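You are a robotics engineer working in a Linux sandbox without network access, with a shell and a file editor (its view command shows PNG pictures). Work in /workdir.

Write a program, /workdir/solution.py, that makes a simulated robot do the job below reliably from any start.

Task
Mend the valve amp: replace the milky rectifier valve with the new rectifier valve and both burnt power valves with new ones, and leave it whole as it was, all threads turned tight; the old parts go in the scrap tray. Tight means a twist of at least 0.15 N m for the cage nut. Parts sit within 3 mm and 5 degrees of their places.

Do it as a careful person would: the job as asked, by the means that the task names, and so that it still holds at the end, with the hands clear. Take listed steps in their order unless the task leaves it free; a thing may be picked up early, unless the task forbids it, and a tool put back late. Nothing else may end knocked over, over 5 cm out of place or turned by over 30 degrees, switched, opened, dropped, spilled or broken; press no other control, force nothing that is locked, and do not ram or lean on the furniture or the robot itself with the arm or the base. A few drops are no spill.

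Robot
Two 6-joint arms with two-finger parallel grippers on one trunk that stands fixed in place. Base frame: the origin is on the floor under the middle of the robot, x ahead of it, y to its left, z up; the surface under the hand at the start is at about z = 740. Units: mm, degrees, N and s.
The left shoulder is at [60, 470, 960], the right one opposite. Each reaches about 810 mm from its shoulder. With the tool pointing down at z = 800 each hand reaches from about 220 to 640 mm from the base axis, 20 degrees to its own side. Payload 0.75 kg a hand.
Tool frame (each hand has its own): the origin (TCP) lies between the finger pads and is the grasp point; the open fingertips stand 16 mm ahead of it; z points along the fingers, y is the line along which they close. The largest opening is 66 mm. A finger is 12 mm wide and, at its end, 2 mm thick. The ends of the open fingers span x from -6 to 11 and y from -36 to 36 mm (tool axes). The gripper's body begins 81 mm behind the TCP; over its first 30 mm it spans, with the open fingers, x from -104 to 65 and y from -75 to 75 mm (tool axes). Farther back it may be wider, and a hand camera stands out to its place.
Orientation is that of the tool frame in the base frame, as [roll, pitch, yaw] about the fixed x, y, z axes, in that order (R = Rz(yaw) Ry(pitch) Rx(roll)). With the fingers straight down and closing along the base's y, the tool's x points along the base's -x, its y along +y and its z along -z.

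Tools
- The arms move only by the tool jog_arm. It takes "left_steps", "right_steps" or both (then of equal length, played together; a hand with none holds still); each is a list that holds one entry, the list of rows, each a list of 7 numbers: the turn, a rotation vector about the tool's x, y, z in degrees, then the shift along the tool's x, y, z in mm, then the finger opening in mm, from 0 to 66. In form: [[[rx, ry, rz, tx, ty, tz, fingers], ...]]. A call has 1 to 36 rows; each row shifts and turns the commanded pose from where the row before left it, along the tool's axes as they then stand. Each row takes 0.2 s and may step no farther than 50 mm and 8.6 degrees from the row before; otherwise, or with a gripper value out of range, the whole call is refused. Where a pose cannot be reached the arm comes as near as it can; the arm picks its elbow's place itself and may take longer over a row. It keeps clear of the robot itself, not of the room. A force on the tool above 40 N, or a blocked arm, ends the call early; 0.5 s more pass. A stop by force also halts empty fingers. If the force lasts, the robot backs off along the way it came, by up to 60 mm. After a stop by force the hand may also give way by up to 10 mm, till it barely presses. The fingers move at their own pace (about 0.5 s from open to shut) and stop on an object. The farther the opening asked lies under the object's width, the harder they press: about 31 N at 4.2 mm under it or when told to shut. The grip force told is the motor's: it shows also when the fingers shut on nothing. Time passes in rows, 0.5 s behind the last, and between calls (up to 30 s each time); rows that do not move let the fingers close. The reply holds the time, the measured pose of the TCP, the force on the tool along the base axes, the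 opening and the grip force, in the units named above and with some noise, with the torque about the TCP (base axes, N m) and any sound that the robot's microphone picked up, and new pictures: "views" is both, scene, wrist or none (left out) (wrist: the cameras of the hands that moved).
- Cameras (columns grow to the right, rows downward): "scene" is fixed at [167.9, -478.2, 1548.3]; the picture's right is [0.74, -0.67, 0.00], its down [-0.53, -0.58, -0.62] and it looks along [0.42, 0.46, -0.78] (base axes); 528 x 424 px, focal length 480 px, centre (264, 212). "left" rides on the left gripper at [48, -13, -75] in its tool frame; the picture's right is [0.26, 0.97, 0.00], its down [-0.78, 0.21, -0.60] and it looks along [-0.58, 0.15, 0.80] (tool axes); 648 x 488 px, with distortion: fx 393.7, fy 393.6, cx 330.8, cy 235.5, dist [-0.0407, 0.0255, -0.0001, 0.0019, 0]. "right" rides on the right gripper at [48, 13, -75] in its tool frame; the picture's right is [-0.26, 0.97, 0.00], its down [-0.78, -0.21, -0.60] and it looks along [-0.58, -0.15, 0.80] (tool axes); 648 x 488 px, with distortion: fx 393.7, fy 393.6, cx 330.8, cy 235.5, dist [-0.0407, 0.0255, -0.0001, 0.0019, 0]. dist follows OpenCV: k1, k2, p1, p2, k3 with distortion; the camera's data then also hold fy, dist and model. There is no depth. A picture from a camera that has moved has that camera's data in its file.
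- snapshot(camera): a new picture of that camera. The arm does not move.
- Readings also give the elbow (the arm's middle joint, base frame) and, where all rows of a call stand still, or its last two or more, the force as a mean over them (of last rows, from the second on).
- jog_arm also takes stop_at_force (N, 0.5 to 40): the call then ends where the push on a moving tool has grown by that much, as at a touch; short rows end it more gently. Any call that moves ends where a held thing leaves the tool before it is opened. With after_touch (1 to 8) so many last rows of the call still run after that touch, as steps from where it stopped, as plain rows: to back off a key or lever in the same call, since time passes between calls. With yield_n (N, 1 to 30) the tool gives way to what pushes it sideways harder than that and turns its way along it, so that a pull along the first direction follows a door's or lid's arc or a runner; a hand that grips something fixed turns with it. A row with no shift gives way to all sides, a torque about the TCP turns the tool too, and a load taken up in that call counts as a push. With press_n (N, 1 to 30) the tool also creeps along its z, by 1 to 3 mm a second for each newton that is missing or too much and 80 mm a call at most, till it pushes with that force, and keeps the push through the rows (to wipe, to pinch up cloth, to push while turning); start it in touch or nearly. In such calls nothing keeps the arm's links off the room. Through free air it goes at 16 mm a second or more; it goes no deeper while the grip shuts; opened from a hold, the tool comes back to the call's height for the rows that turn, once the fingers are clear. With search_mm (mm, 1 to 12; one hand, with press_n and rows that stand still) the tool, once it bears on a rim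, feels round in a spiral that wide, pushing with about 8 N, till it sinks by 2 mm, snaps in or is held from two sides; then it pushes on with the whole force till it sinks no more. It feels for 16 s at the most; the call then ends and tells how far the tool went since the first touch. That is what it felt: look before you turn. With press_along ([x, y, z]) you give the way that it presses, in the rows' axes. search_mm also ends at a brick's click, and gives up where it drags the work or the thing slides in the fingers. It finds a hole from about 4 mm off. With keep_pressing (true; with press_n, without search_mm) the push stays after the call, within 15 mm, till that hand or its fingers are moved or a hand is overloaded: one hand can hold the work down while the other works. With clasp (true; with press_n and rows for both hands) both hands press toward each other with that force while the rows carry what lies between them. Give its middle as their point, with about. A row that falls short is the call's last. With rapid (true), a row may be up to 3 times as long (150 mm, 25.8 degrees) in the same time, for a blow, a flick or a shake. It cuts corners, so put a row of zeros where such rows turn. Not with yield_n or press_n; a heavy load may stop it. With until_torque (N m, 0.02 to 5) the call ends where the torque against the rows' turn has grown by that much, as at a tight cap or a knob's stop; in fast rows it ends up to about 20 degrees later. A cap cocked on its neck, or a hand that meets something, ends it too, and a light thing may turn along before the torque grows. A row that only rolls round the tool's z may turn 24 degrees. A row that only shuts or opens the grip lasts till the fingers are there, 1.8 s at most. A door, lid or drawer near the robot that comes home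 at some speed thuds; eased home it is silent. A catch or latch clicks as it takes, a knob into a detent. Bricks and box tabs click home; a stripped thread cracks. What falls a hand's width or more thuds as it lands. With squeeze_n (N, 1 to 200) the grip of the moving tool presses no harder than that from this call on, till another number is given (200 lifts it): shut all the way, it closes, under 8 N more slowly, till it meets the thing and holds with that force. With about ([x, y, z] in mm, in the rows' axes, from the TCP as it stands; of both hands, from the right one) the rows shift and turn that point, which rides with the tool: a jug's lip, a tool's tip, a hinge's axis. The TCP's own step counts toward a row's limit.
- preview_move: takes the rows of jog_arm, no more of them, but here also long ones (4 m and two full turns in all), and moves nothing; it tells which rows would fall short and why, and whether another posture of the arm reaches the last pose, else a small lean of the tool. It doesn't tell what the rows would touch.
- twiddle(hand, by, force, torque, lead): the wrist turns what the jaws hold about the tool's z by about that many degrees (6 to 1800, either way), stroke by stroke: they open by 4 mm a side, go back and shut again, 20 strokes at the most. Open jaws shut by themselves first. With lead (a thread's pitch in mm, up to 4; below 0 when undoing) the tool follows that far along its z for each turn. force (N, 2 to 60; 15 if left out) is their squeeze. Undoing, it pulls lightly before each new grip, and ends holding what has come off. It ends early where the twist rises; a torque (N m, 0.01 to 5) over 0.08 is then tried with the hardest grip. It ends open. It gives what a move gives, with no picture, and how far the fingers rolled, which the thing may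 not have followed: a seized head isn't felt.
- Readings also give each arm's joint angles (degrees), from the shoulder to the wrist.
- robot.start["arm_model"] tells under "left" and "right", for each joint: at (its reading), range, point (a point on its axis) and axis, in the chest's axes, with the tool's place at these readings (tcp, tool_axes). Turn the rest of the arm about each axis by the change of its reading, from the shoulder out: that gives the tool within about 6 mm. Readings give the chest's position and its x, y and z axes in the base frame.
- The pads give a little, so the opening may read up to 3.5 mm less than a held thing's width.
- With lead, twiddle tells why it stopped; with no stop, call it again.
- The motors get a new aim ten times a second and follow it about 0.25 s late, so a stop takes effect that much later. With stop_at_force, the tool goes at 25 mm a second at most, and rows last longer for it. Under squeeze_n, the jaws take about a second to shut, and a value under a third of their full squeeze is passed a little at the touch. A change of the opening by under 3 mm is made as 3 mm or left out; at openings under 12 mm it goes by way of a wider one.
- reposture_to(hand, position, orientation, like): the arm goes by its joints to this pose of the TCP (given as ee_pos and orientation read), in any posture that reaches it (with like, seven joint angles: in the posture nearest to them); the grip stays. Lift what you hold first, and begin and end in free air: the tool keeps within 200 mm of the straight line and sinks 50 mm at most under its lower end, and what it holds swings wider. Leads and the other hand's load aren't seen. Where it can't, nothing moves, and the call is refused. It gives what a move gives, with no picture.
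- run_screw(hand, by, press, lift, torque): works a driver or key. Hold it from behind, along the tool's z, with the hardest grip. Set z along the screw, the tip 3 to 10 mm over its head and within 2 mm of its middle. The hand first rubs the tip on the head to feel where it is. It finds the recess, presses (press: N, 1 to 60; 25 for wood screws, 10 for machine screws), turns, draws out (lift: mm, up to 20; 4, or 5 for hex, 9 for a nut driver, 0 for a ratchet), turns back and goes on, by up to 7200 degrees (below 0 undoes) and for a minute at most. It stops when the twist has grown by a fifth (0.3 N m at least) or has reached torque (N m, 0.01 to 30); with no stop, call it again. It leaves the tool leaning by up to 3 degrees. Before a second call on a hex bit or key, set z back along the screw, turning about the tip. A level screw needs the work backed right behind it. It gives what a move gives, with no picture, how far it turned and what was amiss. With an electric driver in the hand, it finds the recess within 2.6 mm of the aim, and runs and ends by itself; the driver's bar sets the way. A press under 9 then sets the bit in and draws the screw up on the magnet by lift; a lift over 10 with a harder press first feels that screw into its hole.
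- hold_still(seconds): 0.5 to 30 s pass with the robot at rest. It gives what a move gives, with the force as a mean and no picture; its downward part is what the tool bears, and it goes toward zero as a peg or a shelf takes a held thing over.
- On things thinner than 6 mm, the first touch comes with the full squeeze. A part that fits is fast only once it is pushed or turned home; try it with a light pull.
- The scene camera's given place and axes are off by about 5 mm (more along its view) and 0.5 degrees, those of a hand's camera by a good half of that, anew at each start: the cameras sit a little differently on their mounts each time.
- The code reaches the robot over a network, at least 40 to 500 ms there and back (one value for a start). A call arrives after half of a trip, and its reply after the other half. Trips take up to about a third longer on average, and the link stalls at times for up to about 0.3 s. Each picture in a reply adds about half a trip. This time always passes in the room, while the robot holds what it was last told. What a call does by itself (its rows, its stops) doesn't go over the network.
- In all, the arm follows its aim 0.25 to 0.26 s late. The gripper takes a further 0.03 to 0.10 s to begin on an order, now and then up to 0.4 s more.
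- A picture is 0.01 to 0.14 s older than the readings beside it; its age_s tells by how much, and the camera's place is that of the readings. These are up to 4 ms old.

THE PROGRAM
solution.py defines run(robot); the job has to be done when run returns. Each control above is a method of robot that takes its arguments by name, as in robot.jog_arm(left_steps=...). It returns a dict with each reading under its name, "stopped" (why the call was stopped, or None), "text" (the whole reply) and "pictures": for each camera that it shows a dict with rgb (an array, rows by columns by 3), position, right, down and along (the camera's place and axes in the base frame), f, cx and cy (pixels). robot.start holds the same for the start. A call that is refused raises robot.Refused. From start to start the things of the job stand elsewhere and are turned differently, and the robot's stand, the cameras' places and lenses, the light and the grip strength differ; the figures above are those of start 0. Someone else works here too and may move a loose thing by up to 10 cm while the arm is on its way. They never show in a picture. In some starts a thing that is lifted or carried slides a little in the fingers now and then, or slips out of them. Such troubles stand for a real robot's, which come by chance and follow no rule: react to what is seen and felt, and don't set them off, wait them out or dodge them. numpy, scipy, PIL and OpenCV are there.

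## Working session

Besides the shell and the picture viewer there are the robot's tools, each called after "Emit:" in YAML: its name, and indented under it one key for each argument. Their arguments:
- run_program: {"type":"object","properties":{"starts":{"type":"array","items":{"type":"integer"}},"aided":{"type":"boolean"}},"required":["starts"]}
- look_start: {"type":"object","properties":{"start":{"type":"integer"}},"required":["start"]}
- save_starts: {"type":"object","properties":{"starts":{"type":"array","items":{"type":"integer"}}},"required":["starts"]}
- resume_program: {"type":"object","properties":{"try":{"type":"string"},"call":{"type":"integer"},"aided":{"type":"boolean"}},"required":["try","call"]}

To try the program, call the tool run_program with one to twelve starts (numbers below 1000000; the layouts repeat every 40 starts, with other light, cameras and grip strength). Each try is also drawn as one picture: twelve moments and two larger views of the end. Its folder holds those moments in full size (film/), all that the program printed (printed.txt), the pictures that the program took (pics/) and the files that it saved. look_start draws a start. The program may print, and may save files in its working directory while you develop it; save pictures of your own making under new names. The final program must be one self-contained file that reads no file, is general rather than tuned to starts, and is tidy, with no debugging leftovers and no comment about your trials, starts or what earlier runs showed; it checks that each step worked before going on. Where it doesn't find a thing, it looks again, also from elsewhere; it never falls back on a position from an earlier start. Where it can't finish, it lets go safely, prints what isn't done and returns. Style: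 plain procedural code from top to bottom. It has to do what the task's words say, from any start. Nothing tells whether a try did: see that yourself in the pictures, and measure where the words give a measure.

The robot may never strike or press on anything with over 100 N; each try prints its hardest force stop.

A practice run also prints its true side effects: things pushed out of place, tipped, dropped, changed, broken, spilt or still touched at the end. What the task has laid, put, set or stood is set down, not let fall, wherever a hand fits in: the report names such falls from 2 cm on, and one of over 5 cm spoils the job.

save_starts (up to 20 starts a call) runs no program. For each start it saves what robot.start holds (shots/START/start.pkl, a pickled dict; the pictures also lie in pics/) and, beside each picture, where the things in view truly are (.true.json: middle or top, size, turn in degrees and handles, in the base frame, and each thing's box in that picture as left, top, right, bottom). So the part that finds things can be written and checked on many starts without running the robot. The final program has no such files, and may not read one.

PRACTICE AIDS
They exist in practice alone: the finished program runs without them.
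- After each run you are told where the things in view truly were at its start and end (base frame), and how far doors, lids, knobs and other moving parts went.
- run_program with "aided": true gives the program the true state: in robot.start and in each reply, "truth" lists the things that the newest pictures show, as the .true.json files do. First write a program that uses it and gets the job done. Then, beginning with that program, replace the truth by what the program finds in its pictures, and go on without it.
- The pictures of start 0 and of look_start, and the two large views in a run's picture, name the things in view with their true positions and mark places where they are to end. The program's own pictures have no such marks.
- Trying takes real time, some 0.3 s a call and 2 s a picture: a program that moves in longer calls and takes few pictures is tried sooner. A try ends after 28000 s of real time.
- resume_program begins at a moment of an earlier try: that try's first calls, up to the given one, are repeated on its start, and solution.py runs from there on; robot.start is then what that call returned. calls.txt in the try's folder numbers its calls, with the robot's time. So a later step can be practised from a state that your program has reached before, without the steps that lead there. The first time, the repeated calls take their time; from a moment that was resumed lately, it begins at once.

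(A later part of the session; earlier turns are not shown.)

```bash
cd /workdir; cat src/f_job.py
```

```text
# ---------------------------------------------------------------- handling things

SPOTS = ((-130, -60), (-230, 0), (-150, 60), (-150, 160), (-170, -160), (-230, 120), (-230, -120))     # before the amp


def grip_at(height, way, tilt, back=0.0):
    """A hand's pose, in a thing's axes, that has the pads on its upright axis or so far back from it."""
    return hand_pose(0, 0, height, way, tilt) @ inv(place(*PADS) @ place(z=back))


def width_at(thing, grip):
    return thing["widths"][int(abs(grip[1, 1]) > 0.7)]


def opening_for(thing, grip):
    return min(width_at(thing, grip) + (10 if thing["parent"] is None and doubt_about(thing) is FALLEN else 16), 66)


def choose_grip(cell, arms, thing, pose, grips, goals, ample, enough=1):
    """Of these grips on a thing at this pose, the first that leaves the joints and the hand ample room, here and at
    its goals, or else the roomiest. A loose round thing may be spun for that. Gives (arm, spin, grip) or None."""
    def room(choice):
        arm, spin, grip = choice
        hand = pose @ turn(z=spin) @ grip
        if hand[2, 2] > -0.5 or abs(hand[2, 1]) > 0.5:
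            return 0
        poses = [hand @ place(z=-70), hand @ place(z=-35), hand, up(hand, 35), *[goal @ grip for goal in goals]]
        least, but = ease(arm, *poses), [thing, other_arm(cell, arm)["hand"]]
        for gap, checked in ((opening_for(thing, grip), poses), (66, poses[:1])):
            least = min(least, 2 * clearance(cell, arm, checked, gap, but).min()) if least > 0 else least
        return min(least, ample)

    spins = sorted(range(-165, 181, 15), key=abs) if thing["round"] and thing["parent"] is not thing["seat"]["parent"] else [0]
    best = max([(arm, spin, grip) for arm in arms for grip in grips for spin in spins], key=room)
    return best if room(best) >= enough else None


def approach(cell, arm, thing, grip):
    """Brings the open fingers around a thing, by sight."""
    park(cell, other_arm(cell, arm))
    travel(cell, arm, world_pose(thing) @ grip @ place(z=-70))
    sight(cell, arm, thing)
    if clearance(cell, arm, [world_pose(thing) @ grip @ place(z=-35)], but=[thing])[0] < 5:
        set_grip(arm, opening_for(thing, grip))
    move(arm, world_pose(thing) @ grip @ place(z=-35), within=3)
    sight(cell, arm, thing)
    set_grip(arm, opening_for(thing, grip))
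    move(arm, world_pose(thing) @ grip, pace=10, within=1.6)


def lift(arm, thing, grip, height, most):
    """Shuts the fingers on a thing and draws it up. Tells whether it rose by this height under `most` newtons."""
    set_grip(arm, 0)
    if abs(arm["gap"] + 1.6 - width_at(thing, grip)) > 2.6:
        raise Trouble(f"the fingers missed the {thing['name']}")
    in_hand = inv(where(arm)) @ world_pose(thing)
    in_hand[1, 3] -= carry(in_hand @ grip, PADS)[1]
    if not pull(arm, height, most):
        return False
    thing.update(pose=in_hand, parent=arm["hand"], held=True)
    arm["load"] = thing
    arm["lag_doubt"][:, 0, 0] += 0.1
    move(arm, up(where(arm), 34 - height), pace=10)
    return True


def pick(cell, thing):
    """Has a hand lift a thing, by one of its usual grips or else in any way. Gives that hand."""
    arms = thing["arm"], other_arm(cell, thing["arm"])
    for arm in arms:
        if arm["load"] is thing:
            return arm
    usual = choose_grip(cell, arms[:1], thing, world_pose(thing), thing["grips"], thing["goals"], 13)
    choice = usual or choose_grip(cell, arms, thing, world_pose(thing), thing["other_grips"], (), 4)
    if choice is None:
        raise Trouble(f"the {thing['name']} can't be reached")
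    arm, spin, grip = choice
    thing["pose"], thing["well_held"] = thing["pose"] @ turn(z=spin), usual is not None
    approach(cell, arm, thing, grip)
    if not lift(arm, thing, grip, 14, thing["pull"]):
        raise Trouble(f"the {thing['name']} is held fast")
    return arm


def take(cell, thing):
    """Takes a thing up by one of its usual grips; if it lies badly for those, it is first moved and turned."""
    for _ in range(4):
        arm = pick(cell, thing)
        if thing["well_held"]:
            return
        put_down(cell, arm)
    raise Trouble(f"the {thing['name']} can't be turned the right way")


def let_go(arm, parent, slack):
    """Opens the fingers by so much; the load stays on its new parent."""
    if arm["load"] is not None:
        attach(arm["load"], parent)
    arm["load"] = None
    arm["lag_doubt"][:, 0, 0] += 0.1
    set_grip(arm, min(arm["gap"] + slack, 66))


def release(arm, parent=None):
    """Lets go and backs away."""
    let_go(arm, parent, 16)
    ends = [up(where(arm) @ place(z=-back), rise) for back, rise in ((45, 25), (0, 50), (45, 0), (0, 0))]
    move(arm, max(ends, key=lambda end: ease(arm, end) > 0), pace=12)
    set_grip(arm, 66)


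def put_down(cell, arm):
    """Sets the load on a free spot of the table: the right way up, and within reach of its best grips, if the hand can."""
    thing = arm["load"]

    def on_table(hand):
        return up(hand, TABLE - carry(hand @ thing["pose"], corners_of(thing))[:, 2].min())

    def awry(tilt):
        hand = on_table(hand_pose(0, 0, 0, 0, tilt))
        if min(carry(hand, shape["points"])[:, 2].min() for shape in arm["hand"]["parts"][:4]) < TABLE + 7:
            return np.inf
        return min(abs(lean(hand @ thing["pose"]) - abs(rest)) + 15 * rank for rank, rest in enumerate(thing["tilts"]))

    def goal(spot, way):
        return on_table(cell["amp"]["pose"] @ hand_pose(*spot, 0, way, tilt))

    def best_place():
        for grips, goals in (thing["grips"], thing["goals"]), (thing["other_grips"][:2], ()), (thing["other_grips"], ()):
            for each in free:
                if choose_grip(cell, [thing["arm"]], thing, goal(*each) @ thing["pose"], grips, goals, 4, 4):
                    return each
        return free[0]

    look(cell, [arm], [(thing, IN_HAND)])
    tilt = min(range(-80, 81), key=awry)
    spots = sorted(SPOTS, key=lambda spot: norm(np.subtract(spot, thing["spot"])))
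    free = [(spot, way) for spot in spots for way in sorted(range(-150, 181, 30), key=lambda way: abs(way - 90))
            if ease(arm, goal(spot, way), up(goal(spot, way), 60)) > 6 and clearance(cell, arm, [up(goal(spot, way), 13)])[0] > 11]
    if not free:
        raise Trouble(f"there is no room for the {thing['name']}")
    spot, way = best_place()
    travel(cell, arm, up(goal(spot, way), 40))
    look(cell, [arm], [(thing, IN_HAND)])
    move(arm, up(goal(spot, way), 12), within=4)
    lower(arm, goal(spot, way))
    release(arm)
    settle(cell, thing)
    sight(cell, arm, thing)
    settle(cell, thing)


def mate(cell, arms, home, depth):
    """Lines the first arm's load up over its home on the amp, by sight, and feels it onto what guides it there.
    `depth` is how far above its home it first touches. Gives the hand's pose that has it home."""
    arm, thing = arms[0], arms[0]["load"]

    def goal(height, x=0.0, y=0.0):
        return place(x, y, height) @ cell["amp"]["pose"] @ home @ inv(thing["pose"])

    seen = False
    for height in (depth + 14, depth + 5, depth + 5, depth + 5, depth + 5):
        move(arm, goal(height), pace=10, within=3.0 if height > depth + 5 else 1.0, point=thing["pose"][:3, 3])
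        if look(cell, arms, [(thing, IN_HAND)]):
            seen = True
            if height == depth + 5 and norm(miss_of(arm, goal(height), thing["pose"][:3, 3])[:2]) < 1.2:
                break
    if not seen:
        raise Trouble(f"the {thing['name']} can't be seen in the fingers")
    for radius in (0, 0, 1.5, 2.5, 3.5):
        angles = np.radians(np.arange(0, 541, 30)) if radius else ()
        ring = [goal(depth - 2, radius * np.cos(a), radius * np.sin(a)) for a in angles]
        push(arm, [goal(depth - 2), *ring, goal(depth - 2)], -3, thing["pose"][:3, 3])
        if miss_of(arm, goal(depth), thing["pose"][:3, 3])[2] < -2.5:
            return goal(0)
    raise Trouble(f"the {thing['name']} didn't go on")


def check_home(cell, arms, thing, home, spread):
    """Looks whether a thing that was let go sits at its home on the amp."""
    thing["pose"] = home.copy()
    seen = look(cell, arms, [(thing, spread)])
    x, y, z = (thing["pose"] - home)[:3, 3]
    if not (seen and np.hypot(x, y) < 3 and -4 < z < 2 and lean(thing["pose"]) < 3.5):
        lose(cell, thing)
        raise Trouble(f"the {thing['name']} isn't down in its place")


# ---------------------------------------------------------------- the steps of the job

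NUT_GRIP = hand_pose(0, 0, 13.5, 90, 15) @ place(-2, 0, -10)
NUT_HOME, CAGE_HOME = place(0, STUD, DECK + 3), place(z=DECK)
THREAD = 6.0                      # how high the nut rises on the stud before it comes free, at 1 mm a turn


def loose_thing(name, arm, pose, parts, parent=None, round=False, tilts=(0,), yaw_step=5, **more):
    """A thing that an arm looks after. It rests at these tilts, the right one first; with a parent, it is in its seat.
    One that is handled also has: its widths along x and y, its usual grips, the goals that those must reach,
    other grips, the pull that it may take, and the spot where it is best put down."""
    seat = None if parent is None else body(pose, parent=parent)
    return body(pose, parts, parent, name=name, arm=arm, seat=seat, round=round, tilts=tilts, yaw_step=yaw_step, **more)


def valve_thing(name, arm, pose, parent, kind, grips, goals=()):
    others = [grip_at(kind["height"] - depth, 0, side * tilt)
              for depth in (32, 20) for tilt in (90, 70, 110, 50, 130, 30) for side in (1, -1)]
    return loose_thing(name, arm, pose, valve_shape(kind, name == "new valve"), parent, True, (93, -93, 0), 10, kind=kind,
                       widths=[2 * kind["glass"]] * 2, grips=[grip_at(kind["height"] - 26, *grip) for grip in grips],
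                       goals=goals, other_grips=others, pull=32, spot=SPOTS[2])


def list_things(cell, amp):
    """Notes the things of the job; the tray and the holder are as yet only guessed, to the amp's left and right."""
    left, right = cell["left"], cell["right"]
    tray = loose_thing("scrap tray", left, amp["pose"] @ place(0, 300), tray_shape())
    holder = loose_thing("valve holder", right, amp["pose"] @ place(-20, -250), holder_shape())
    cage = loose_thing("cage", right, CAGE_HOME, cage_shape(), amp, False, (0, 90, -90), 8, widths=(15, 60),
                       grips=[grip_at(114, 90, tilt) for tilt in (40, 44, 48)],
                       goals=[amp["pose"] @ up(CAGE_HOME, height) for height in (0, 115)],
                       other_grips=[grip_at(114, way, tilt) for tilt in (0, 20, -20, 40, -40) for way in (90, -90)]
                       + [grip_at(111, way, side * tilt) for tilt in (50, 60, 70, 78) for side in (1, -1) for way in (0, 180)], pull=15, spot=SPOTS[1])
    nut = loose_thing("nut", right, NUT_HOME, nut_shape(), amp, True, (0, 90, -90, 180), 20, widths=(24, 24),
                      grips=[NUT_GRIP], goals=(), pull=15, spot=SPOTS[0],
                      other_grips=[grip_at(12 if tilt <= 90 else 8, 0, side * tilt, 2.5)
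                                   for tilt in (48, 138, 25, 65, 115, 160, 0, 90, 180) for side in (1, -1)])
    old, new = [], []
    for y, x, kind in zip(SOCKETS, SLOTS, KINDS):
        home = place(0, y, SEATED)
        way = bearing(left, carry(amp["pose"], home[:3, 3])) - heading(amp["pose"])
        old.append(valve_thing("old valve", left, home @ turn(z=way), amp, kind, [(0, tilt) for tilt in range(42, 55, 2)]))
        new.append(valve_thing("new valve", right, place(x, 0, 4), holder, kind,
                               [(way, tilt) for way in (66, 24, 45) for tilt in (30, 24, 36, 18, 12, 48, 54)],
                               [amp["pose"] @ up(home, height) for height in (0, 60)]))
    cell.update(amp=amp, tray=tray, holder=holder, cage=cage, nut=nut, old=old, new=new)
    cell["things"] += [amp, tray, holder, cage, nut, *old, *new]


def survey(cell):
    """Finds the amp with both hands, then the scrap tray and the holder of new valves."""
    arms = cell["left"], cell["right"]
    if "amp" not in cell:
        hands, (one, two) = zip(*[find_amp(cell, arm) for arm in arms])
        amp = body(shifted(one, gap_between(one, two) / 2), amp_shape(), name="amp")
        for arm, hand in zip(arms, hands):
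            arm["hand"]["pose"] = amp["pose"] @ hand
            learn_warp(arm)
        list_things(cell, amp)
    find(cell, cell["tray"])
    find(cell, cell["holder"])


def twirl(arm, nut, way, rounds, torque):
    """Turns the nut by rounds of three strokes of the wrist, an eighth of a turn each; way 1 tightens.
    The hand ends open. Tells whether the nut resisted with this torque."""
    pose = world_pose(nut["parent"]) @ place(0, STUD, nut["pose"][2, 3]) @ NUT_GRIP
    move(arm, pose, within=1.5)
    aim, half = aim_for(arm, joints_for(arm, pose)), np.eye(6)[5] * 30 * way
    regrip = [(aim - half, 33), (aim - half, 33), (aim - half, 0)]
    stroke = [(aim + half, 0), (aim + half, 0), (aim + half, 33)]
    for _ in range(rounds):
        play(arm, regrip, rest=0)
        if abs(arm["gap"] + 1.6 - nut["widths"][0]) > 5:
            raise Trouble("the fingers missed the nut")
        if play(arm, (stroke + regrip) * 2 + stroke, rest=0, until_torque=torque):
            set_grip(arm, 33)
            return True
        nut["pose"][2, 3] = np.clip(nut["pose"][2, 3] - way * 3 / 8, NUT_HOME[2, 3], NUT_HOME[2, 3] + THREAD)
    play(arm, [(aim, 33)])
    return False


def take_nut_off(cell):
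    right, nut = cell["right"], cell["nut"]
    if nut["parent"] is cell["amp"]:
        approach(cell, right, nut, NUT_GRIP)
        for count in range(12):
            twirl(right, nut, -1, 3, 1.5)
            if count >= 5 and lift(right, nut, NUT_GRIP, 5, 7):
                break
            set_grip(right, 33)
        else:
            raise Trouble("the nut doesn't come off")
    set_nut_aside(cell, DECK + 1.5)


def set_nut_aside(cell, level):
    """Moves the nut to the table if it is in a hand, or has fallen onto something above this level."""
    nut = cell["nut"]
    if nut["held"] or carry(world_pose(nut), corners_of(nut))[:, 2].min() > TABLE + level:
        put_down(cell, pick(cell, nut))


def take_cage_off(cell):
    amp, cage = cell["amp"], cell["cage"]
    arm = pick(cell, cage)
    for height in (45, 110):
        over = amp["pose"] @ up(CAGE_HOME, height)
        x, y, z = (over - world_pose(cage))[:3, 3]
        if np.hypot(x, y) < 20 and z > 0:
            move(arm, over @ inv(cage["pose"]), pace=10, within=4)
    put_down(cell, arm)


def scrap_valve(cell, number):
    left, tray, valve = cell["left"], cell["tray"], cell["old"][number]
    take(cell, valve)

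    def lay():
        pose = hand_pose(0, 0, 0, 180, -40)
        middle, base = carry(pose @ valve["pose"], [middle_of(valve), (0, 0, 12)])
        return tray["pose"] @ place(-middle[0], 38 * (1 - number) - middle[1], 4 + valve["kind"]["base"] - base[2]) @ pose

    travel(cell, left, up(lay(), 70))
    if not look(cell, [left], [(tray, ON_TABLE), (valve, IN_HAND)]):
        lose(cell, tray)
        raise Trouble("the scrap tray isn't where it was")
    move(left, up(lay(), 40), up(lay(), 14), pace=15, within=3)
    lower(left, lay())
    let_go(left, None, 9)
    move(left, up(where(left), 60), pace=15)
    set_grip(left, 66)
    move(left, up(where(left), 50))
    if not look(cell, [left], [(valve, (8, 8, 4, 8, 8, 0)), (tray, ON_TABLE)]):
        find(cell, valve)
    if np.abs(carry(inv(tray["pose"]) @ world_pose(valve), middle_of(valve))).max() > 65:
        raise Trouble("an old valve isn't in the scrap tray")


def fit_valve(cell, number):
    left, right, amp, valve = cell["left"], cell["right"], cell["amp"], cell["new"][number]
    home = place(0, SOCKETS[number], SEATED)
    take(cell, valve)
    travel(cell, right, amp["pose"] @ up(home, 40) @ inv(valve["pose"]))
    travel(cell, left, facing(left, carry(amp["pose"] @ home, (0, 0, 25)), -50, 15, 280))
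    goal = mate(cell, [right, left], home, 12)
    right["heard"] = ""
    for force in range(6, 43, 4):
        push(right, [goal], -force)
        if "snap" in right["heard"] or right["force"][2] > 30:
            break
    release(right, amp)
    check_home(cell, [right, left], valve, home, (1, 1, 3, 2, 2, 0))


def put_cage_on(cell):
    left, right, amp, cage = cell["left"], cell["right"], cell["amp"], cell["cage"]
    take(cell, cage)
    travel(cell, right, amp["pose"] @ up(CAGE_HOME, 112) @ inv(cage["pose"]))
    travel(cell, left, facing(left, carry(amp["pose"], (0, 50, 110)), -35, 15, 330))
    for height in (105, 60):
        look(cell, [right, left], [(cage, IN_HAND)])
        move(right, amp["pose"] @ up(CAGE_HOME, height) @ inv(cage["pose"]), pace=10, within=2.5)
    lower(right, mate(cell, [right, left], CAGE_HOME, 14))
    release(right, amp)
    check_home(cell, [right, left], cage, CAGE_HOME, (2, 2, 3, 2, 2, 1))


def put_nut_on(cell):
    right, amp, nut = cell["right"], cell["amp"], cell["nut"]
    take(cell, nut)
    travel(cell, right, amp["pose"] @ up(NUT_HOME, 40) @ inv(nut["pose"]))
    push(right, [up(mate(cell, [right], NUT_HOME, 12.5), THREAD - 1)], -3)
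    release(right, amp)
    check_home(cell, [right], nut, up(NUT_HOME, THREAD), (1.5, 1.5, 2, 1, 1, 0))


def tighten_nut(cell):
    """Runs the nut down till it is seen to be down and resists more twist than the job asks for, three times over."""
    right, nut = cell["right"], cell["nut"]
    if nut["parent"] is not cell["amp"]:
        put_nut_on(cell)
    approach(cell, right, nut, NUT_GRIP)
    for _ in range(10):
        firm = all(twirl(right, nut, 1, rounds, 0.2) for rounds in (3, 1, 1))
        nut["pose"] = place(0, STUD, nut["pose"][2, 3])
        look(cell, [right], [(nut, (0, 0, 1.5, 0, 0, 0))])
        if firm and nut["pose"][2, 3] < NUT_HOME[2, 3] + 1.8:
            return release(right)
    raise Trouble("the nut doesn't come tight")


STEPS = [("find the amp, the scrap tray and the new valves", survey),
         ("take the cage nut off", take_nut_off),
         ("take the cage off", take_cage_off),
         ("clear the amp's top", set_nut_aside, 8),
         ("scrap the milky rectifier valve", scrap_valve, 0),
         ("scrap the first burnt power valve", scrap_valve, 1),
         ("scrap the second burnt power valve", scrap_valve, 2),
         ("fit the new rectifier valve", fit_valve, 0),
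         ("fit the first new power valve", fit_valve, 1),
         ("fit the second new power valve", fit_valve, 2),
         ("put the cage back", put_cage_on),
         ("put the cage nut back", put_nut_on),
         ("turn the cage nut tight", tighten_nut)]
```

```bash
cd /workdir; cat dev/hook.py; cat dev/zoom.py; cat dev/sol_res.py; cat dev/sol_full.py; cat build.sh; ls; ls tries 2>/dev/null | tail -20
```

```text
"""dev harness: logs calls, saves overlays of all fits, checkpoints"""
import sys, pickle, time, os, glob, cv2, numpy as np
import main as m, viz
np.set_printoptions(precision=1,suppress=True,linewidth=220)
S=dict(calls=0,looks=0,robot=None,t=0,views=None,obs=[],base=0)
_tr=open('trace.txt','a')
def tr(*a): print(f"[{S['calls']} {S['t']:.0f}s]",*a,file=_tr,flush=True)
def say(*a): print(f"[{S['calls']}]",*a); tr(*a)
class Robot:
    def __init__(s,r): s._r=r; s.start=r.start; s.Refused=r.Refused; S['robot']=s
    def __reduce__(s): return (get_robot,())
    def __getattr__(s,n):
        f=getattr(s._r,n)
        def call(**k):
            r=f(**k); S['calls']+=1; S['t']=r.get('t',S['t']); S['reply']=r
            if r.get('truth'): S['truth']=r['truth']
            if n!='snapshot':
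                h=k.get('hand') or ('left' if 'left_steps' in k else 'right')
                rows=k.get(h+'_steps',[[]])[0]
                extra={a:b for a,b in r.items() if not a.startswith(('left_','right_','chest','left joints','right joints')) and a not in('stopped','text','t','pictures','truth')}
                tr(S.get('why') if n=='jog_arm' else n,h[0],len(rows),{a:b for a,b in k.items() if 'steps' not in a and a not in ('views','hand')} or '',np.array(r[h+'_ee_pos']),'F',np.array(r.get(h+'_mean force',r[h+'_wrist_force'])),'Tz',r[h+'_wrist_torque'][2],'gap',r[h+'_finger_gap'],r['stopped'] or '',extra or '')
            return r
        return call
def get_robot(): return S['robot']
_refine=m.refine
def refine(views,*a,**k):
    S['views']=views; return _refine(views,*a,**k)
m.refine=refine
def name_of(cell,t):
    for k,v in cell.items():
        if v is t: return k
        if isinstance(v,list) and k!='things':
            for i,w in enumerate(v):
                if w is t: return f'{k}{i}'
    return '?'
def save_views(tag):
    key=(S['calls'],tuple(np.round(m.world_pose(t)[:3,3],2).tobytes() for t in S['views'][0][2]))
    if key==S.get('saved'): return
    S['saved']=key
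    for i,v in enumerate(S['views']):
        cv2.imwrite(f"fit_{S['calls']:03d}_{i}.jpg",viz.draw(v,text=f"{S['calls']} {tag}"),[1,92])
_fix=m.fix
def fix(*a,**k):
    if sys._getframe(1).f_code.co_name=='find_amp': save_views('find_amp')
    if S.get('pending'): save_views(S['pending']); S['pending']=None
    return _fix(*a,**k)
m.fix=fix
_look=m.look
def look(cell,arms,loose=(),*a,**k):
    t=time.time(); before=[m.where(x) for x in arms]; lb=[x['pose'] for x,_ in loose]
    caller=sys._getframe(1).f_code.co_name
    S['pending']=caller; S['raw']=''
    ok=_look(cell,arms,loose,*a,**k)
    tr('LOOK',caller,'ok' if ok else 'FAILED',f"amp {cell['amp']['match']:.2f}/{cell['amp']['seen']}",*[f"{x['name'][0]}{m.gap_between(b,m.where(x))}" for x,b in zip(arms,before)],
       *[f"{name_of(cell,x)} {x['match']:.2f}/{x['seen']} d{m.gap_between(b,x['pose'])}" for (x,_),b in zip(loose,lb)],f'{time.time()-t:.1f}s')
    S['pending']=None
    if caller=='tighten_nut': truth('cage nut')
    if not ok: print(f"[{S['calls']}] look failed in",caller)
    S['obs'].append(dict(call=S['calls'],caller=caller,ok=ok,amp=cell['amp']['pose'],seen=cell['amp']['seen']*cell['amp']['match'],
        arms={x['name']:dict(joints=x['joints'],pose=m.where(x),gap=x['gap'],mount=x['camera']['pose'],doubt=x['hand']['doubt'].copy()) for x in arms},
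        hands={n:(m.where(cell[n]),cell[n]['gap']) for n in('left','right')},
        things={name_of(cell,x):m.world_pose(x) for x in S['views'][0][2]}))
    pickle.dump(S['obs'],open('obs.pkl','wb'))
    return ok
m.look=look
def checkpoint(cell,name):
    for a in 'left','right': cell[a].pop('picture',None)
    pickle.dump(({k:v for k,v in cell.items() if k!='stop'},S['calls']),open(f'ck_{name}.pkl','wb')); tr('checkpoint',name)
def restore(run,name):
    old,S['calls']=pickle.load(open(f'/workdir/runs/{run}/ck_{name}.pkl','rb'))
    L,R=old['left'],old['right']
    cell=dict(left=L,right=R,lost=None,things=[L['hand'],R['hand'],m.body(np.eye(4),m.stand_shape())])
    amp=old['amp']; amp['parts']=m.amp_shape(); m.list_things(cell,amp)
    for a in L,R: a['hand']['parts']=m.hand_shape(a['gap'])
    pairs=[(old[k],cell[k]) for k in('tray','holder','cage','nut')]+list(zip(old['new'],cell['new']))+[p for p in zip(old['old'],cell['old']) if 'seat' in p[0]]
    conv=lambda t: next((n for o,n in pairs if o is t),t)
    for o,n in pairs: n.update(pose=o['pose'],parent=conv(o['parent']),held=o['held'],well_held=o.get('well_held',True))
    for a in L,R: a['load']=conv(a['load'])
    cell['lost']=conv(old.get('lost'))
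    return cell
def go_on(robot,cell,first,last=99,recover=False):
    if recover:
        try: m.recover(cell)
        except m.Trouble as e: say('Trouble in first recover',e)
    for text,*step in m.STEPS[first:last]:
        if not m.attempt(robot,cell,*step): say('Not done',text); return False
    return True
def rel(cell,pose): return m.gap_between(cell['amp']['pose'],pose)
def snap(robot,cam): return robot.snapshot(camera=cam)
def truth(*words):
    for t in S.get('truth',[]):
        if any(w in t['name'] for w in words): tr('  truth',t['name'],t.get('centre',t.get('top')),t.get('yaw'),t.get('tilt'))

_play=m.play
S['plays']=[]
def play(arm,steps,*a,**k):
    S['why']=stack()
    res=_play(arm,steps,*a,**k)
    S['plays'].append(dict(call=S['calls'],name=arm['name'],aim=m.backward(arm,arm['aim']),steps=steps[-3:],joints=arm['joints'],force=arm['force'],lag=arm['lag'].copy(),warp=arm['warp'].copy(),caller=S['why']))
    pickle.dump(S['plays'],open('plays.pkl','wb'))
    return res
def stack():
    f=sys._getframe(2); n=[]
    while f and f.f_code.co_filename.endswith('main.py'): n.append(f.f_code.co_name); f=f.f_back
    return '<'.join([x for x in n if x!='follow'][:2])
m.play=play

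_cal=m.calibrate_camera
def calibrate_camera(arm):
    ok=_cal(arm); tr('CAL',arm['name'],ok,m.gap_between(arm['told_mount'],arm['camera']['pose']),[round(v[2][0]['match'],2) for v in S['views']]); return ok
m.calibrate_camera=calibrate_camera
_home=m.check_home
def check_home(cell,arms,thing,home,spread):
    _home(cell,arms,thing,home,spread); tr('HOME',name_of(cell,thing),m.gap_between(home,thing['pose']))
m.check_home=check_home
def told(t):
    P=m.world_pose(t); return f"{m.carry(P,m.middle_of(t))} {m.heading(P):.0f}/{m.lean(P):.0f}"
_hunt=m.hunt
def hunt(views,thing,*a,**k):
    t=time.time(); _hunt(views,thing,*a,**k)
    tr('HUNT',thing.get('name'),told(thing),f"{thing['match']:.2f}/{thing['seen']} {len(views)} views {time.time()-t:.0f}s")
    if 'name' in thing:
        for i,v in enumerate(views): cv2.imwrite(f"hunt_{S['calls']:03d}_{i}.jpg",viz.draw(v,text=f"{S['calls']} hunt"),[1,92])
m.hunt=hunt
_settle=m.settle
def settle(cell,thing):
    b=told(thing); _settle(cell,thing); tr('SETTLE',name_of(cell,thing),b,'->',told(thing),'seated'*(thing['parent'] is not None))
    if thing['name'][:5] not in('scrap','valve'): truth({'nut':'cage nut','cage':'valve cage','new valve':'new','old valve':'burnt' if thing.get('kind') is m.POWER else 'milky'}[thing['name']])
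m.settle=settle
_ap=m.approach
def approach(cell,arm,t,g):
    tr('APPROACH',arm['name'],name_of(cell,t),f"grip {m.heading(g):.0f}/{180-m.lean(g):.0f}",told(t)); return _ap(cell,arm,t,g)
m.approach=approach

_twirl=m.twirl
def twirl(arm,nut,*a):
    r=_twirl(arm,nut,*a); tr('TWIRL',a,r,f"z {nut['pose'][2,3]-57:.1f}"); return r
m.twirl=twirl

_attempt=m.attempt
def attempt(robot,cell,step,*a):
    ok=_attempt(robot,cell,step,*a)
    for k,s in enumerate(m.STEPS):
        if s[1] is step and tuple(s[2:])==a and ok: checkpoint(cell,f's{k}')
    return ok
m.attempt=attempt
_recover=m.recover
def recover(cell):
    S['trouble']=S.get('trouble',0)+1
    checkpoint(cell,f"t{S['calls']}")
    r=S['robot'].snapshot(camera='scene'); tr('RECOVER'); truth('valve','cage','tray')
    return _recover(cell)
m.recover=recover
m.print=say

# ---- injected drops: S['drop']=mm of carrying after which the fingers let the load fall
_play2=m.play
def play2(arm,steps,*a,**k):
    if S.get('drop') is not None and arm['load'] is not None:
        p=m.forward(arm,m.backward(arm,arm['aim']))[:3,3]
        for i,(j,g) in enumerate(steps):
            q=m.forward(arm,j)[:3,3]; S['drop']-=np.linalg.norm(q-p); p=q
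            if S['drop']<0:
                S['drop']=None; o=arm['gap']+7; n=len(steps)-1
                tr('INJECT DROP',arm['load']['name'],q)
                steps=steps[:i]+[(steps[i][0],o),(steps[min(i+1,n)][0],o)]+[(steps[min(i+1,n)][0],o)]*2+[(steps[min(i+1,n)][0],0)]*4
                break
    return _play2(arm,steps,*a,**k)
def stack():
    f=sys._getframe(3); n=[]
    while f and f.f_code.co_filename.endswith('main.py'): n.append(f.f_code.co_name); f=f.f_back
    return '<'.join([x for x in n if x!='follow'][:2])
m.play=play2
import sys,pickle,glob,json,cv2,numpy as np; sys.path.insert(0,'/workdir/dev')
import main as m, viz
from PIL import Image
def views_of(run):
    """(call, picture, camera pose, obs) of all single-arm looks of a hooked run"""
    obs=pickle.load(open(f'/workdir/runs/{run}/obs.pkl','rb')); files=[f for f in sorted(glob.glob(f'/workdir/runs/{run}/pics/*.png')) if 'scene' not in f]
    pics=[]
    for f in files:
        p=json.load(open(f[:-4]+'.json')); p['file']=f; p['dist']=np.array(p['dist']); pics.append(p)
    need=sum(len(o['arms']) for o in obs); pics=pics[-need:]; out=[]
    for o in obs:
        for n,a in o['arms'].items():
            p=pics.pop(0); assert n in p['file'],(n,p['file'],o['call']); p['rgb']=np.array(Image.open(p['file']).convert('RGB'))
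            out.append((o['call'],p,a['pose']@a['mount'],o,a))
    return out
def crop(p,cam,point,mm=24,size=380):
    c=m.carry(m.inv(cam),point); uv=m.project(p,c); w=int(2*mm*p['f']/c[2])
    return cv2.resize(cv2.getRectSubPix(p['rgb'][...,::-1].copy(),(w,w),(float(uv[0]),float(uv[1]))),(size,size),interpolation=cv2.INTER_CUBIC)[::-1,::-1].copy()
if __name__=='__main__':
    V=views_of(sys.argv[1]); P=np.array(sys.argv[2:5],float); calls=list(map(int,sys.argv[5:]))
    viz.sheet([crop(p,cam,P) for c,p,cam,o,a in V if c in calls],4)
import sys; sys.path.insert(0,'/workdir/dev')
import hook
import main as m
def run(robot):
    robot=hook.Robot(robot)
    cell=hook.restore('035_start7','t89')
    hook.go_on(robot,cell,1,4,True) and hook.go_on(robot,cell,10,12)
import sys; sys.path.insert(0,'/workdir/dev')
import hook
import main as m
def run(robot):
    m.run(hook.Robot(robot))
#!/bin/sh
cd /workdir; cat src/*.py > dev/main.py
bak
build.sh
dev
f.sh
mont.py
pics
runs
shots
solution.py
src
start0
tab.py
v
```

```bash
cd /workdir; cat dev/viz.py; ls dev
```

```text
import main as m, cv2, numpy as np
from data import load_run, load_pic, rgb, rundir
def draw(view,scale=1,rot=True,gamma=.75,text='',crop=None):
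    pic,cam,things=view
    im=((pic['rgb'][...,::-1]/255.)**gamma*255).astype('uint8')
    im=cv2.resize(im,None,fx=scale,fy=scale,interpolation=cv2.INTER_CUBIC)
    for rim in m.outlines(pic,cam,things,4.0 if scale<2 else 3.):
        m.find_edges(rim,2); ok=rim['clear']*(abs(m.misfit(rim))<1.2)>.3
        for p,o in zip(m.rim_pixels(rim),ok):
            cv2.circle(im,tuple(int(a) for a in np.rint(((p+.5)*scale-.5)*16)),16,(0,255,0) if o else (255,0,255),-1,cv2.LINE_AA,4)
    if crop is not None:
        c=m.project(pic,m.carry(m.inv(m.world_pose(cam)),np.array(crop[0],float)))*scale; w=crop[1]
        im=cv2.getRectSubPix(im,(w,w),(float(round(c[0])),float(round(c[1]))))
    if rot and 'dist' in pic: im=im[::-1,::-1].copy()
    cv2.putText(im,text,(4,14),0,.5,(0,255,255),1,cv2.LINE_AA)
    return im
def sheet(ims,cols=3,out='/workdir/v/m.png'):
    h=max(i.shape[0] for i in ims);w=max(i.shape[1] for i in ims);cols=min(cols,len(ims))
    M=np.zeros((h*((len(ims)+cols-1)//cols),w*cols,3),'uint8')
    for k,i in enumerate(ims): M[k//cols*h:k//cols*h+i.shape[0],k%cols*w:k%cols*w+i.shape[1]]=i
    cv2.imwrite(out,M)
def pic_of(r,h):
    p=dict(r['pictures'][h]); 
    if 'rgb' not in p: p['rgb']=rgb(p)
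    return p
def read(r,h):
    P=m.place(*r[h+'_ee_pos']); P[:3,:3]=m.Rotation.from_euler('xyz',r[h+'_orientation'],degrees=True).as_matrix(); return P
def fitdims(make,dims,names,rounds=(4,3,2,2),sig=3.):
    """make(dims) sets the parts of all bodies and returns the views; fits named dims and all free poses"""
    for reach in rounds:
        views=make(dims); free=m.moving_parts(views)
        rims=[r for v in views for r in m.outlines(*v,4.)]
        for r in rims: m.find_edges(r,reach)
        # which part and which weights each point belongs to
        for r in rims:
            own=[]
            for P in r['points']: own.append(None)
            A=np.concatenate([s['points'][s['ends'][:,0]] for s in r['thing']['parts']]);B=np.concatenate([s['points'][s['ends'][:,1]] for s in r['thing']['parts']])
            off=np.cumsum([0]+[len(s['points']) for s in r['thing']['parts']])
            E=np.concatenate([s['ends']+o for s,o in zip(r['thing']['parts'],off)])
            D=B-A;L=(D*D).sum(1)+1e-12
            t=np.clip(((r['points'][:,None]-A)*D).sum(2)/L,0,1)
            d=np.linalg.norm(r['points'][:,None]-A-t[...,None]*D,axis=2);k=d.argmin(1)
            r['ij']=E[k];r['t']=t[np.arange(len(k)),k][:,None]
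        def setpts():
            for r in rims:
                P=np.concatenate([s['points'] for s in r['thing']['parts']])
                r['points']=P[r['ij'][:,0]]*(1-r['t'])+P[r['ij'][:,1]]*r['t']
        meas=lambda: np.concatenate([m.misfit(r) for r in rims])
        e=meas(); cols=[]
        offs=np.cumsum([0]+[len(r['points']) for r in rims])
        def dep(t,b):
            while t is not None:
                if t is b: return True
                t=t['parent']
            return False
        for b,a in free:
            b['step'][a]+=.01; c=np.zeros(len(e))
            for r,o,o2 in zip(rims,offs,offs[1:]):
                if dep(r['camera'],b) or dep(r['thing'],b): c[o:o2]=(m.misfit(r)-e[o:o2])*b['spread'][a]/.01
            b['step'][a]-=.01; cols.append(c)
        for n in names:
            d=dict(dims);d[n]+=.02;make(d);setpts();cols.append((meas()-e)/.02*sig)
        make(dims);setpts()
        J=np.array(cols).T;clear=np.concatenate([r['clear'] for r in rims])
        known=np.r_[[b['step'][a]/b['spread'][a] for b,a in free],np.zeros(len(names))];x=np.zeros(J.shape[1])
        for sc in reach*np.array([.6,.4,.3,.25,.25,.25]):
            w=clear/(1+((e+J@x)/sc)**2)**2;H=J.T*w@J+np.eye(len(x));x=-np.linalg.solve(H,J.T@(w*e)+known)
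        for (b,a),v in zip(free,x): b['step'][a]+=v*b['spread'][a]
        for n,v in zip(names,x[len(free):]): dims[n]+=v*sig
        sd=np.sqrt(np.diag(np.linalg.inv(H)))[len(free):]*sig
        res=e+J@x
    print('inl',(clear*(abs(res)<1.2)).sum()/len(e),'mad',np.median(abs(res[clear>.5])))
    print(', '.join(f'{n}={dims[n]:.2f}({s:.2f})' for n,s in zip(names,sd)))
    return make(dims)
__pycache__
amp1.py
amp2.py
ba0.py
ba1.py
cams0.pkl
cams1.pkl
chk.py
coarse.py
collect.py
corr1.py
data.py
dims.pkl
dims2.pkl
drops.py
dry.py
ev.py
fing.py
fing2.py
fing3.py
grasp.py
hook.py
hull.py
kin.py
main.py
models.py
rig.py
scan.py
seektest.py
show.py
slides.py
sol_full.py
sol_res.py
stiff.py
t_find.py
t_kin.py
tf3.py
tf4.py
tf5.py
truefit.pkl
truefit.py
truefit2.pkl
truefit3.pkl
unwrap.py
viz.py
zoom.py
```

```bash
cd /workdir; ./build.sh; cp dev/sol_full.py solution.py
```

```text
(no output)
```

Emit:
run_program:
  starts: [8,27]
  aided: true

```text
start 8: the program ran to its end; ended at 1083 s after 434 calls; force stops 0; side effects: none; picture: runs/040_start8/film.png
truly, at the start (base frame, mm): valve cage middle [501.0, -50.0, 854.0], turned -90.0 degrees; new rectifier valve middle [590.0, -254.0, 789.0], turned -90.0 degrees; new power valve middle [526.0, -254.0, 785.0], turned -90.0 degrees; new power valve middle [462.0, -254.0, 785.0], turned -90.0 degrees; cage nut middle [501.0, -174.0, 806.0], turned -90.0 degrees; milky rectifier valve middle [501.0, 7.0, 841.0], turned -90.0 degrees; burnt power valve middle [501.0, -50.0, 837.0], turned -90.0 degrees; burnt power valve middle [501.0, -107.0, 837.0], turned -90.0 degrees; scrap tray top [537.0, 230.0, 744.0], turned -90.0 degrees; valve amplifier middle [540.0, -50.0, 800.0], turned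 -90.0 degrees; scrap tray middle [537.0, 230.0, 755.0], turned -90.0 degrees
truly, at the end (base frame, mm): valve cage middle [501.0, -49.0, 854.0], turned -90.0 degrees; new rectifier valve middle [501.0, 8.0, 841.0], turned -91.0 degrees; new power valve middle [501.0, -49.0, 837.0], turned -91.0 degrees; new power valve middle [500.0, -106.0, 837.0], turned -91.0 degrees; cage nut middle [500.0, -173.0, 806.0], turned -85.0 degrees; milky rectifier valve middle [544.0, 270.0, 761.0], turned 85.0 degrees; burnt power valve middle [543.0, 232.0, 759.0], turned 83.0 degrees; burnt power valve middle [544.0, 191.0, 759.0], turned 87.0 degrees; scrap tray top [537.0, 229.0, 744.0], turned -90.0 degrees; tailpiece spacer middle [472.0, -385.0, 746.0], turned -90.0 degrees; thumbwheel middle [472.0, -440.0, 746.0], turned -90.0 degrees; thumb nut middle [527.0, -385.0, 748.0], turned -90.0 degrees; power plug middle [310.0, 515.0, 746.0], turned 80.0 degrees; valve holder middle [538.0, -248.0, 748.0], turned -90.0 degrees; scrap tray middle [537.0, 229.0, 755.0], turned -90.0 degrees; thumbwheel middle [472.0, -495.0, 746.0], turned -90.0 degrees
[433] The amp is mended.

start 27: the program ran to its end; ended at 1113 s after 442 calls; force stops 0; side effects: none; picture: runs/040_start27/film.png
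truly, at the start (base frame, mm): valve cage middle [501.0, -50.0, 854.0], turned -90.0 degrees; new rectifier valve middle [494.0, -262.0, 789.0], turned -71.0 degrees; new power valve middle [434.0, -283.0, 785.0], turned -71.0 degrees; new power valve middle [373.0, -304.0, 785.0], turned -71.0 degrees; cage nut middle [501.0, -174.0, 806.0], turned -90.0 degrees; milky rectifier valve middle [501.0, 7.0, 841.0], turned -90.0 degrees; burnt power valve middle [501.0, -50.0, 837.0], turned -90.0 degrees; burnt power valve middle [501.0, -107.0, 837.0], turned -90.0 degrees; scrap tray top [537.0, 230.0, 744.0], turned -90.0 degrees; power plug middle [310.0, 630.0, 746.0], turned -60.0 degrees; power lead middle [409.0, 610.0, 743.0]; power plug middle [310.0, 590.0, 746.0], turned 80.0 degrees; valve holder middle [434.0, -283.0, 748.0], turned -71.0 degrees; power plug middle [310.0, 555.0, 746.0], turned -60.0 degrees; power lead middle [409.0, 535.0, 743.0]; power plug middle [310.0, 515.0, 746.0], turned 80.0 degrees
truly, at the end (base frame, mm): valve cage middle [502.0, -49.0, 854.0], turned -90.0 degrees; new rectifier valve middle [501.0, 7.0, 841.0], turned -91.0 degrees; new power valve middle [501.0, -50.0, 837.0], turned -91.0 degrees; new power valve middle [501.0, -107.0, 837.0], turned -91.0 degrees; cage nut middle [501.0, -174.0, 806.0], turned 138.0 degrees; milky rectifier valve middle [543.0, 273.0, 761.0], turned 78.0 degrees; burnt power valve middle [541.0, 233.0, 759.0], turned 75.0 degrees; burnt power valve middle [543.0, 192.0, 759.0], turned 87.0 degrees; scrap tray top [536.0, 229.0, 744.0], turned -90.0 degrees; valve holder middle [448.0, -278.0, 748.0], turned -70.0 degrees; tailpiece spacer middle [472.0, -385.0, 746.0], turned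 -90.0 degrees; scrap tray middle [536.0, 229.0, 755.0], turned -90.0 degrees; thumbwheel middle [472.0, -440.0, 746.0], turned -90.0 degrees; power plug middle [310.0, 515.0, 746.0], turned 80.0 degrees; thumb nut middle [527.0, -385.0, 748.0], turned -90.0 degrees; thumbwheel middle [472.0, -495.0, 746.0], turned -90.0 degrees
[413] look failed in tighten_nut
[422] look failed in tighten_nut
[441] The amp is mended.
```

```bash
cd /workdir; grep -E "LOOK|HUNT|SETTLE|HOME|TWIRL|CAL|truth" runs/040_start27/trace.txt | cut -c1-220 | (head -30; echo ...; tail -32)
```

```text
[7 12s] CAL left True [ 1.9  0.7 -1.1  0.2 -0.1 -0.1] [np.float64(0.92), np.float64(0.72), np.float64(0.94), np.float64(0.88)]
[8 12s] HUNT None [554.   13.3 804.2] 10/0 0.88/231 1 views 6s
[15 29s] CAL right True [ 3.8 -1.6 -2.6 -0.1  0.2  0.1] [np.float64(0.76), np.float64(0.58), np.float64(0.86), np.float64(0.95)]
[16 29s] HUNT None [539.5 -41.7 804.2] -1/0 0.91/260 1 views 6s
[19 45s] LOOK survey_view ok amp 0.72/94 l[ 2.3 -2.6 -0.7 -0.2  0.1  0.6] 1.2s
[19 45s] HUNT scrap tray [531.6 261.8 754.2] 4/0 0.56/103 1 views 2s
[21 50s] LOOK confirm ok amp 0.81/70 l[ 8.5  8.2 -1.1 -0.5 -0.  -0.2] lost 0.56/129 d[1.7 1.  0.  0.  0.  0.9] 1.4s
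[21 50s] SETTLE lost [533.2 262.9 754.2] 4/0 -> [533.2 262.9 754.2] 4/0 
[24 58s] LOOK survey_view ok amp 0.92/95 r[-16.2  -1.8   3.    0.4   0.2  -0.1] 1.5s
[24 58s] HUNT valve holder [ 464.6 -255.6  748.1] 24/0 0.91/93 1 views 8s
[26 70s] LOOK confirm ok amp 0.95/115 r[ 1.  -1.2  0.4  0.2  0.  -0. ] lost 0.95/96 d[ 0.3  0.2  0.   0.   0.  -0.1] 1.8s
[26 70s] SETTLE lost [ 464.8 -255.3  748.1] 24/0 -> [ 464.8 -255.3  748.1] 24/0 
[28 76s] LOOK sight ok amp 0.72/198 r[-12.9   7.2   2.5  -1.2  -0.    0. ] nut 0.62/51 d[-0.1 -0.2 -0.2  0.  -0.   0. ] 1.8s
[30 79s] LOOK sight ok amp 0.62/222 r[ 0.6  0.6  0.5  0.3 -0.  -0.1] nut 0.63/60 d[-0.4 -0.3 -0.6 -0.1 -0.   0. ] 2.4s
[42 121s] TWIRL (-1, 3, 1.5) False z 0.8
[51 154s] TWIRL (-1, 3, 1.5) False z 1.9
[60 188s] TWIRL (-1, 3, 1.5) False z 3.0
[69 222s] TWIRL (-1, 3, 1.5) False z 4.1
[78 256s] TWIRL (-1, 3, 1.5) False z 5.2
[88 290s] TWIRL (-1, 3, 1.5) False z 6.0
[95 302s] LOOK put_down ok amp 0.57/132 r[-0.1 -1.  -1.3 -0.4  0.2 -0.1] nut 0.87/62 d[ 0.2  1.9 -1.9  0.1  0.1  0. ] 1.5s
[97 310s] LOOK put_down ok amp 0.87/98 r[ 1.6  0.7 -0.8  0.2 -0.   0. ] nut 0.87/62 d[ 0.   0.1 -0.2 -0.2 -0.   0. ] 1.1s
[103 322s] SETTLE nut [387.9 -85.1 748.2] 4/0 -> [387.9 -85.1 749. ] 4/0 
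[103 322s]   truth cage nut [371.0, -108.0, 749.0] -174.0 0
[104 322s] LOOK sight ok amp 0.95/162 r[ 0.6  0.2 -0.4  0.2  0.  -0.1] nut 0.96/49 d[ 0.  -0.9  0.   0.   0.  -0. ] 1.8s
[104 322s] SETTLE nut [388. -86. 749.] 4/0 -> [388. -86. 749.] 4/0 
[104 322s]   truth cage nut [371.0, -108.0, 749.0] -174.0 0
[106 327s] LOOK sight ok amp 0.73/120 r[ 0.2 -0.4  0.   0.1 -0.  -0.1] cage 0.83/131 d[-0.1  0.1  0.  -0.  -0.   0. ] 1.5s
[108 329s] LOOK sight ok amp 0.77/84 r[ 0.2  0.1  0.2  0.   0.  -0.1] cage 0.73/165 d[-0.1  0.1 -0.  -0.1 -0.   0. ] 1.1s
[121 355s] LOOK put_down ok amp 0.00/0 r[ 0.1  0.2 -0.   0.1  0.  -0.1] cage 0.66/137 d[-1.9 -2.4  0.3 -0.7  1.1  0.3] 1.4s
...
 r[ 0.6 -0.3  0.   0.1  0.  -0.2] l[-0.2 -0.2 -0.1 -0.  -0.   0. ] cage 0.76/273 d[-0.1  0.2  0.   0.1  0.1 -0. ] 2.6s
[340 808s] LOOK check_home ok amp 0.82/325 r[ 0.   1.  -1.3  0.   0.1 -0. ] l[-0.3 -0.1  0.  -0.  -0.  -0. ] cage 0.78/272 d[ 0.6  0.4  0.2 -0.4 -0.3 -0.1] 2.5s
[340 808s] HOME cage [ 0.6  0.4  0.2 -0.4 -0.3 -0.1]
[343 817s] LOOK sight ok amp 0.94/166 r[-0.3 -0.2  0.   0.  -0.   0.1] nut 0.96/47 d[-0.1  0.   0.   0.   0.   0.1] 1.2s
[346 821s] LOOK sight ok amp 0.93/127 r[ 0.6 -0.2 -0.1 -0.  -0.   0. ] nut 0.96/60 d[-0.   0.1  0.   0.   0.  -0. ] 1.1s
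[357 846s] LOOK mate ok amp 0.63/128 r[-0.2 -0.   1.1  0.   0.1  0.1] nut 0.80/67 d[ 0.2  1.1  0.3  0.6 -0.   0. ] 1.4s
[360 850s] LOOK mate ok amp 0.69/121 r[0.4 0.1 0.1 0.  0.1 0. ] nut 0.75/65 d[ 0.1  0.3 -0.3 -0.2 -0.1 -0. ] 1.3s
[369 876s] LOOK check_home ok amp 0.75/288 r[ 1.  -0.2 -0.8  0.2 -0.3 -0.3] nut 0.79/49 d[-0.5  0.1 -0.6  0.1  0.   0. ] 1.6s
[369 876s] HOME nut [-0.5  0.1 -0.6  0.1  0.   0. ]
[371 879s] LOOK sight ok amp 0.80/294 r[ 0.2 -0.3 -0.2  0.1 -0.  -0.1] nut 0.78/48 d[-0.  0. -0. -0. -0. -0.] 1.5s
[373 882s] LOOK sight ok amp 0.77/226 r[ 0.4  0.1  0.7  0.1 -0.1  0. ] nut 0.79/61 d[-0.1 -0.  -0.2 -0.  -0.   0. ] 1.3s
[383 921s] TWIRL (1, 3, 0.2) False z 4.0
[384 921s] LOOK tighten_nut ok amp 0.67/117 r[ 0.6 -0.4 -0.7 -0.   0.  -0.1] nut 0.73/76 d[0.  0.  0.4 0.  0.  0. ] 1.3s
[384 921s]   truth cage nut [501.0, -174.0, 811.0] 129.0 0
[393 958s] TWIRL (1, 3, 0.2) False z 3.3
[394 958s] LOOK tighten_nut ok amp 0.66/116 r[ 0.6  0.1 -0.2 -0.1 -0.1 -0.2] nut 0.78/76 d[ 0.  0. -0.  0.  0.  0.] 1.2s
[394 958s]   truth cage nut [501.0, -174.0, 810.0] 85.0 0
[403 994s] TWIRL (1, 3, 0.2) False z 2.2
[404 994s] LOOK tighten_nut ok amp 0.70/112 r[ 0.7  0.1  0.2 -0.   0.1 -0.1] nut 0.73/77 d[ 0.  0. -0.  0.  0.  0.] 1.2s
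[404 994s]   truth cage nut [501.0, -174.0, 809.0] 40.0 0
[412 1029s] TWIRL (1, 3, 0.2) False z 1.0
[413 1029s] LOOK tighten_nut FAILED amp 0.68/110 r[ 0.5  0.1 -0.   0.1  0.  -0.1] nut 0.54/78 d[0. 0. 0. 0. 0. 0.] 2.1s
[413 1029s]   truth cage nut [501.0, -174.0, 807.0] -3.0 0
[421 1065s] TWIRL (1, 3, 0.2) False z 0.0
[422 1065s] LOOK tighten_nut FAILED amp 0.69/113 r[ 0.4  0.1  0.2  0.   0.1 -0.1] nut 0.51/78 d[0. 0. 0. 0. 0. 0.] 1.8s
[422 1065s]   truth cage nut [501.0, -174.0, 806.0] -50.0 0
[428 1084s] TWIRL (1, 3, 0.2) True z 0.0
[433 1092s] TWIRL (1, 1, 0.2) True z 0.0
[437 1100s] TWIRL (1, 1, 0.2) True z 0.0
[438 1100s] LOOK tighten_nut ok amp 0.54/104 r[-0.7 -0.2  0.3 -0.6  0.6 -0.5] nut 0.60/79 d[0.  0.  0.4 0.  0.  0. ] 2.1s
[438 1100s]   truth cage nut [501.0, -174.0, 806.0] 138.0 0
```

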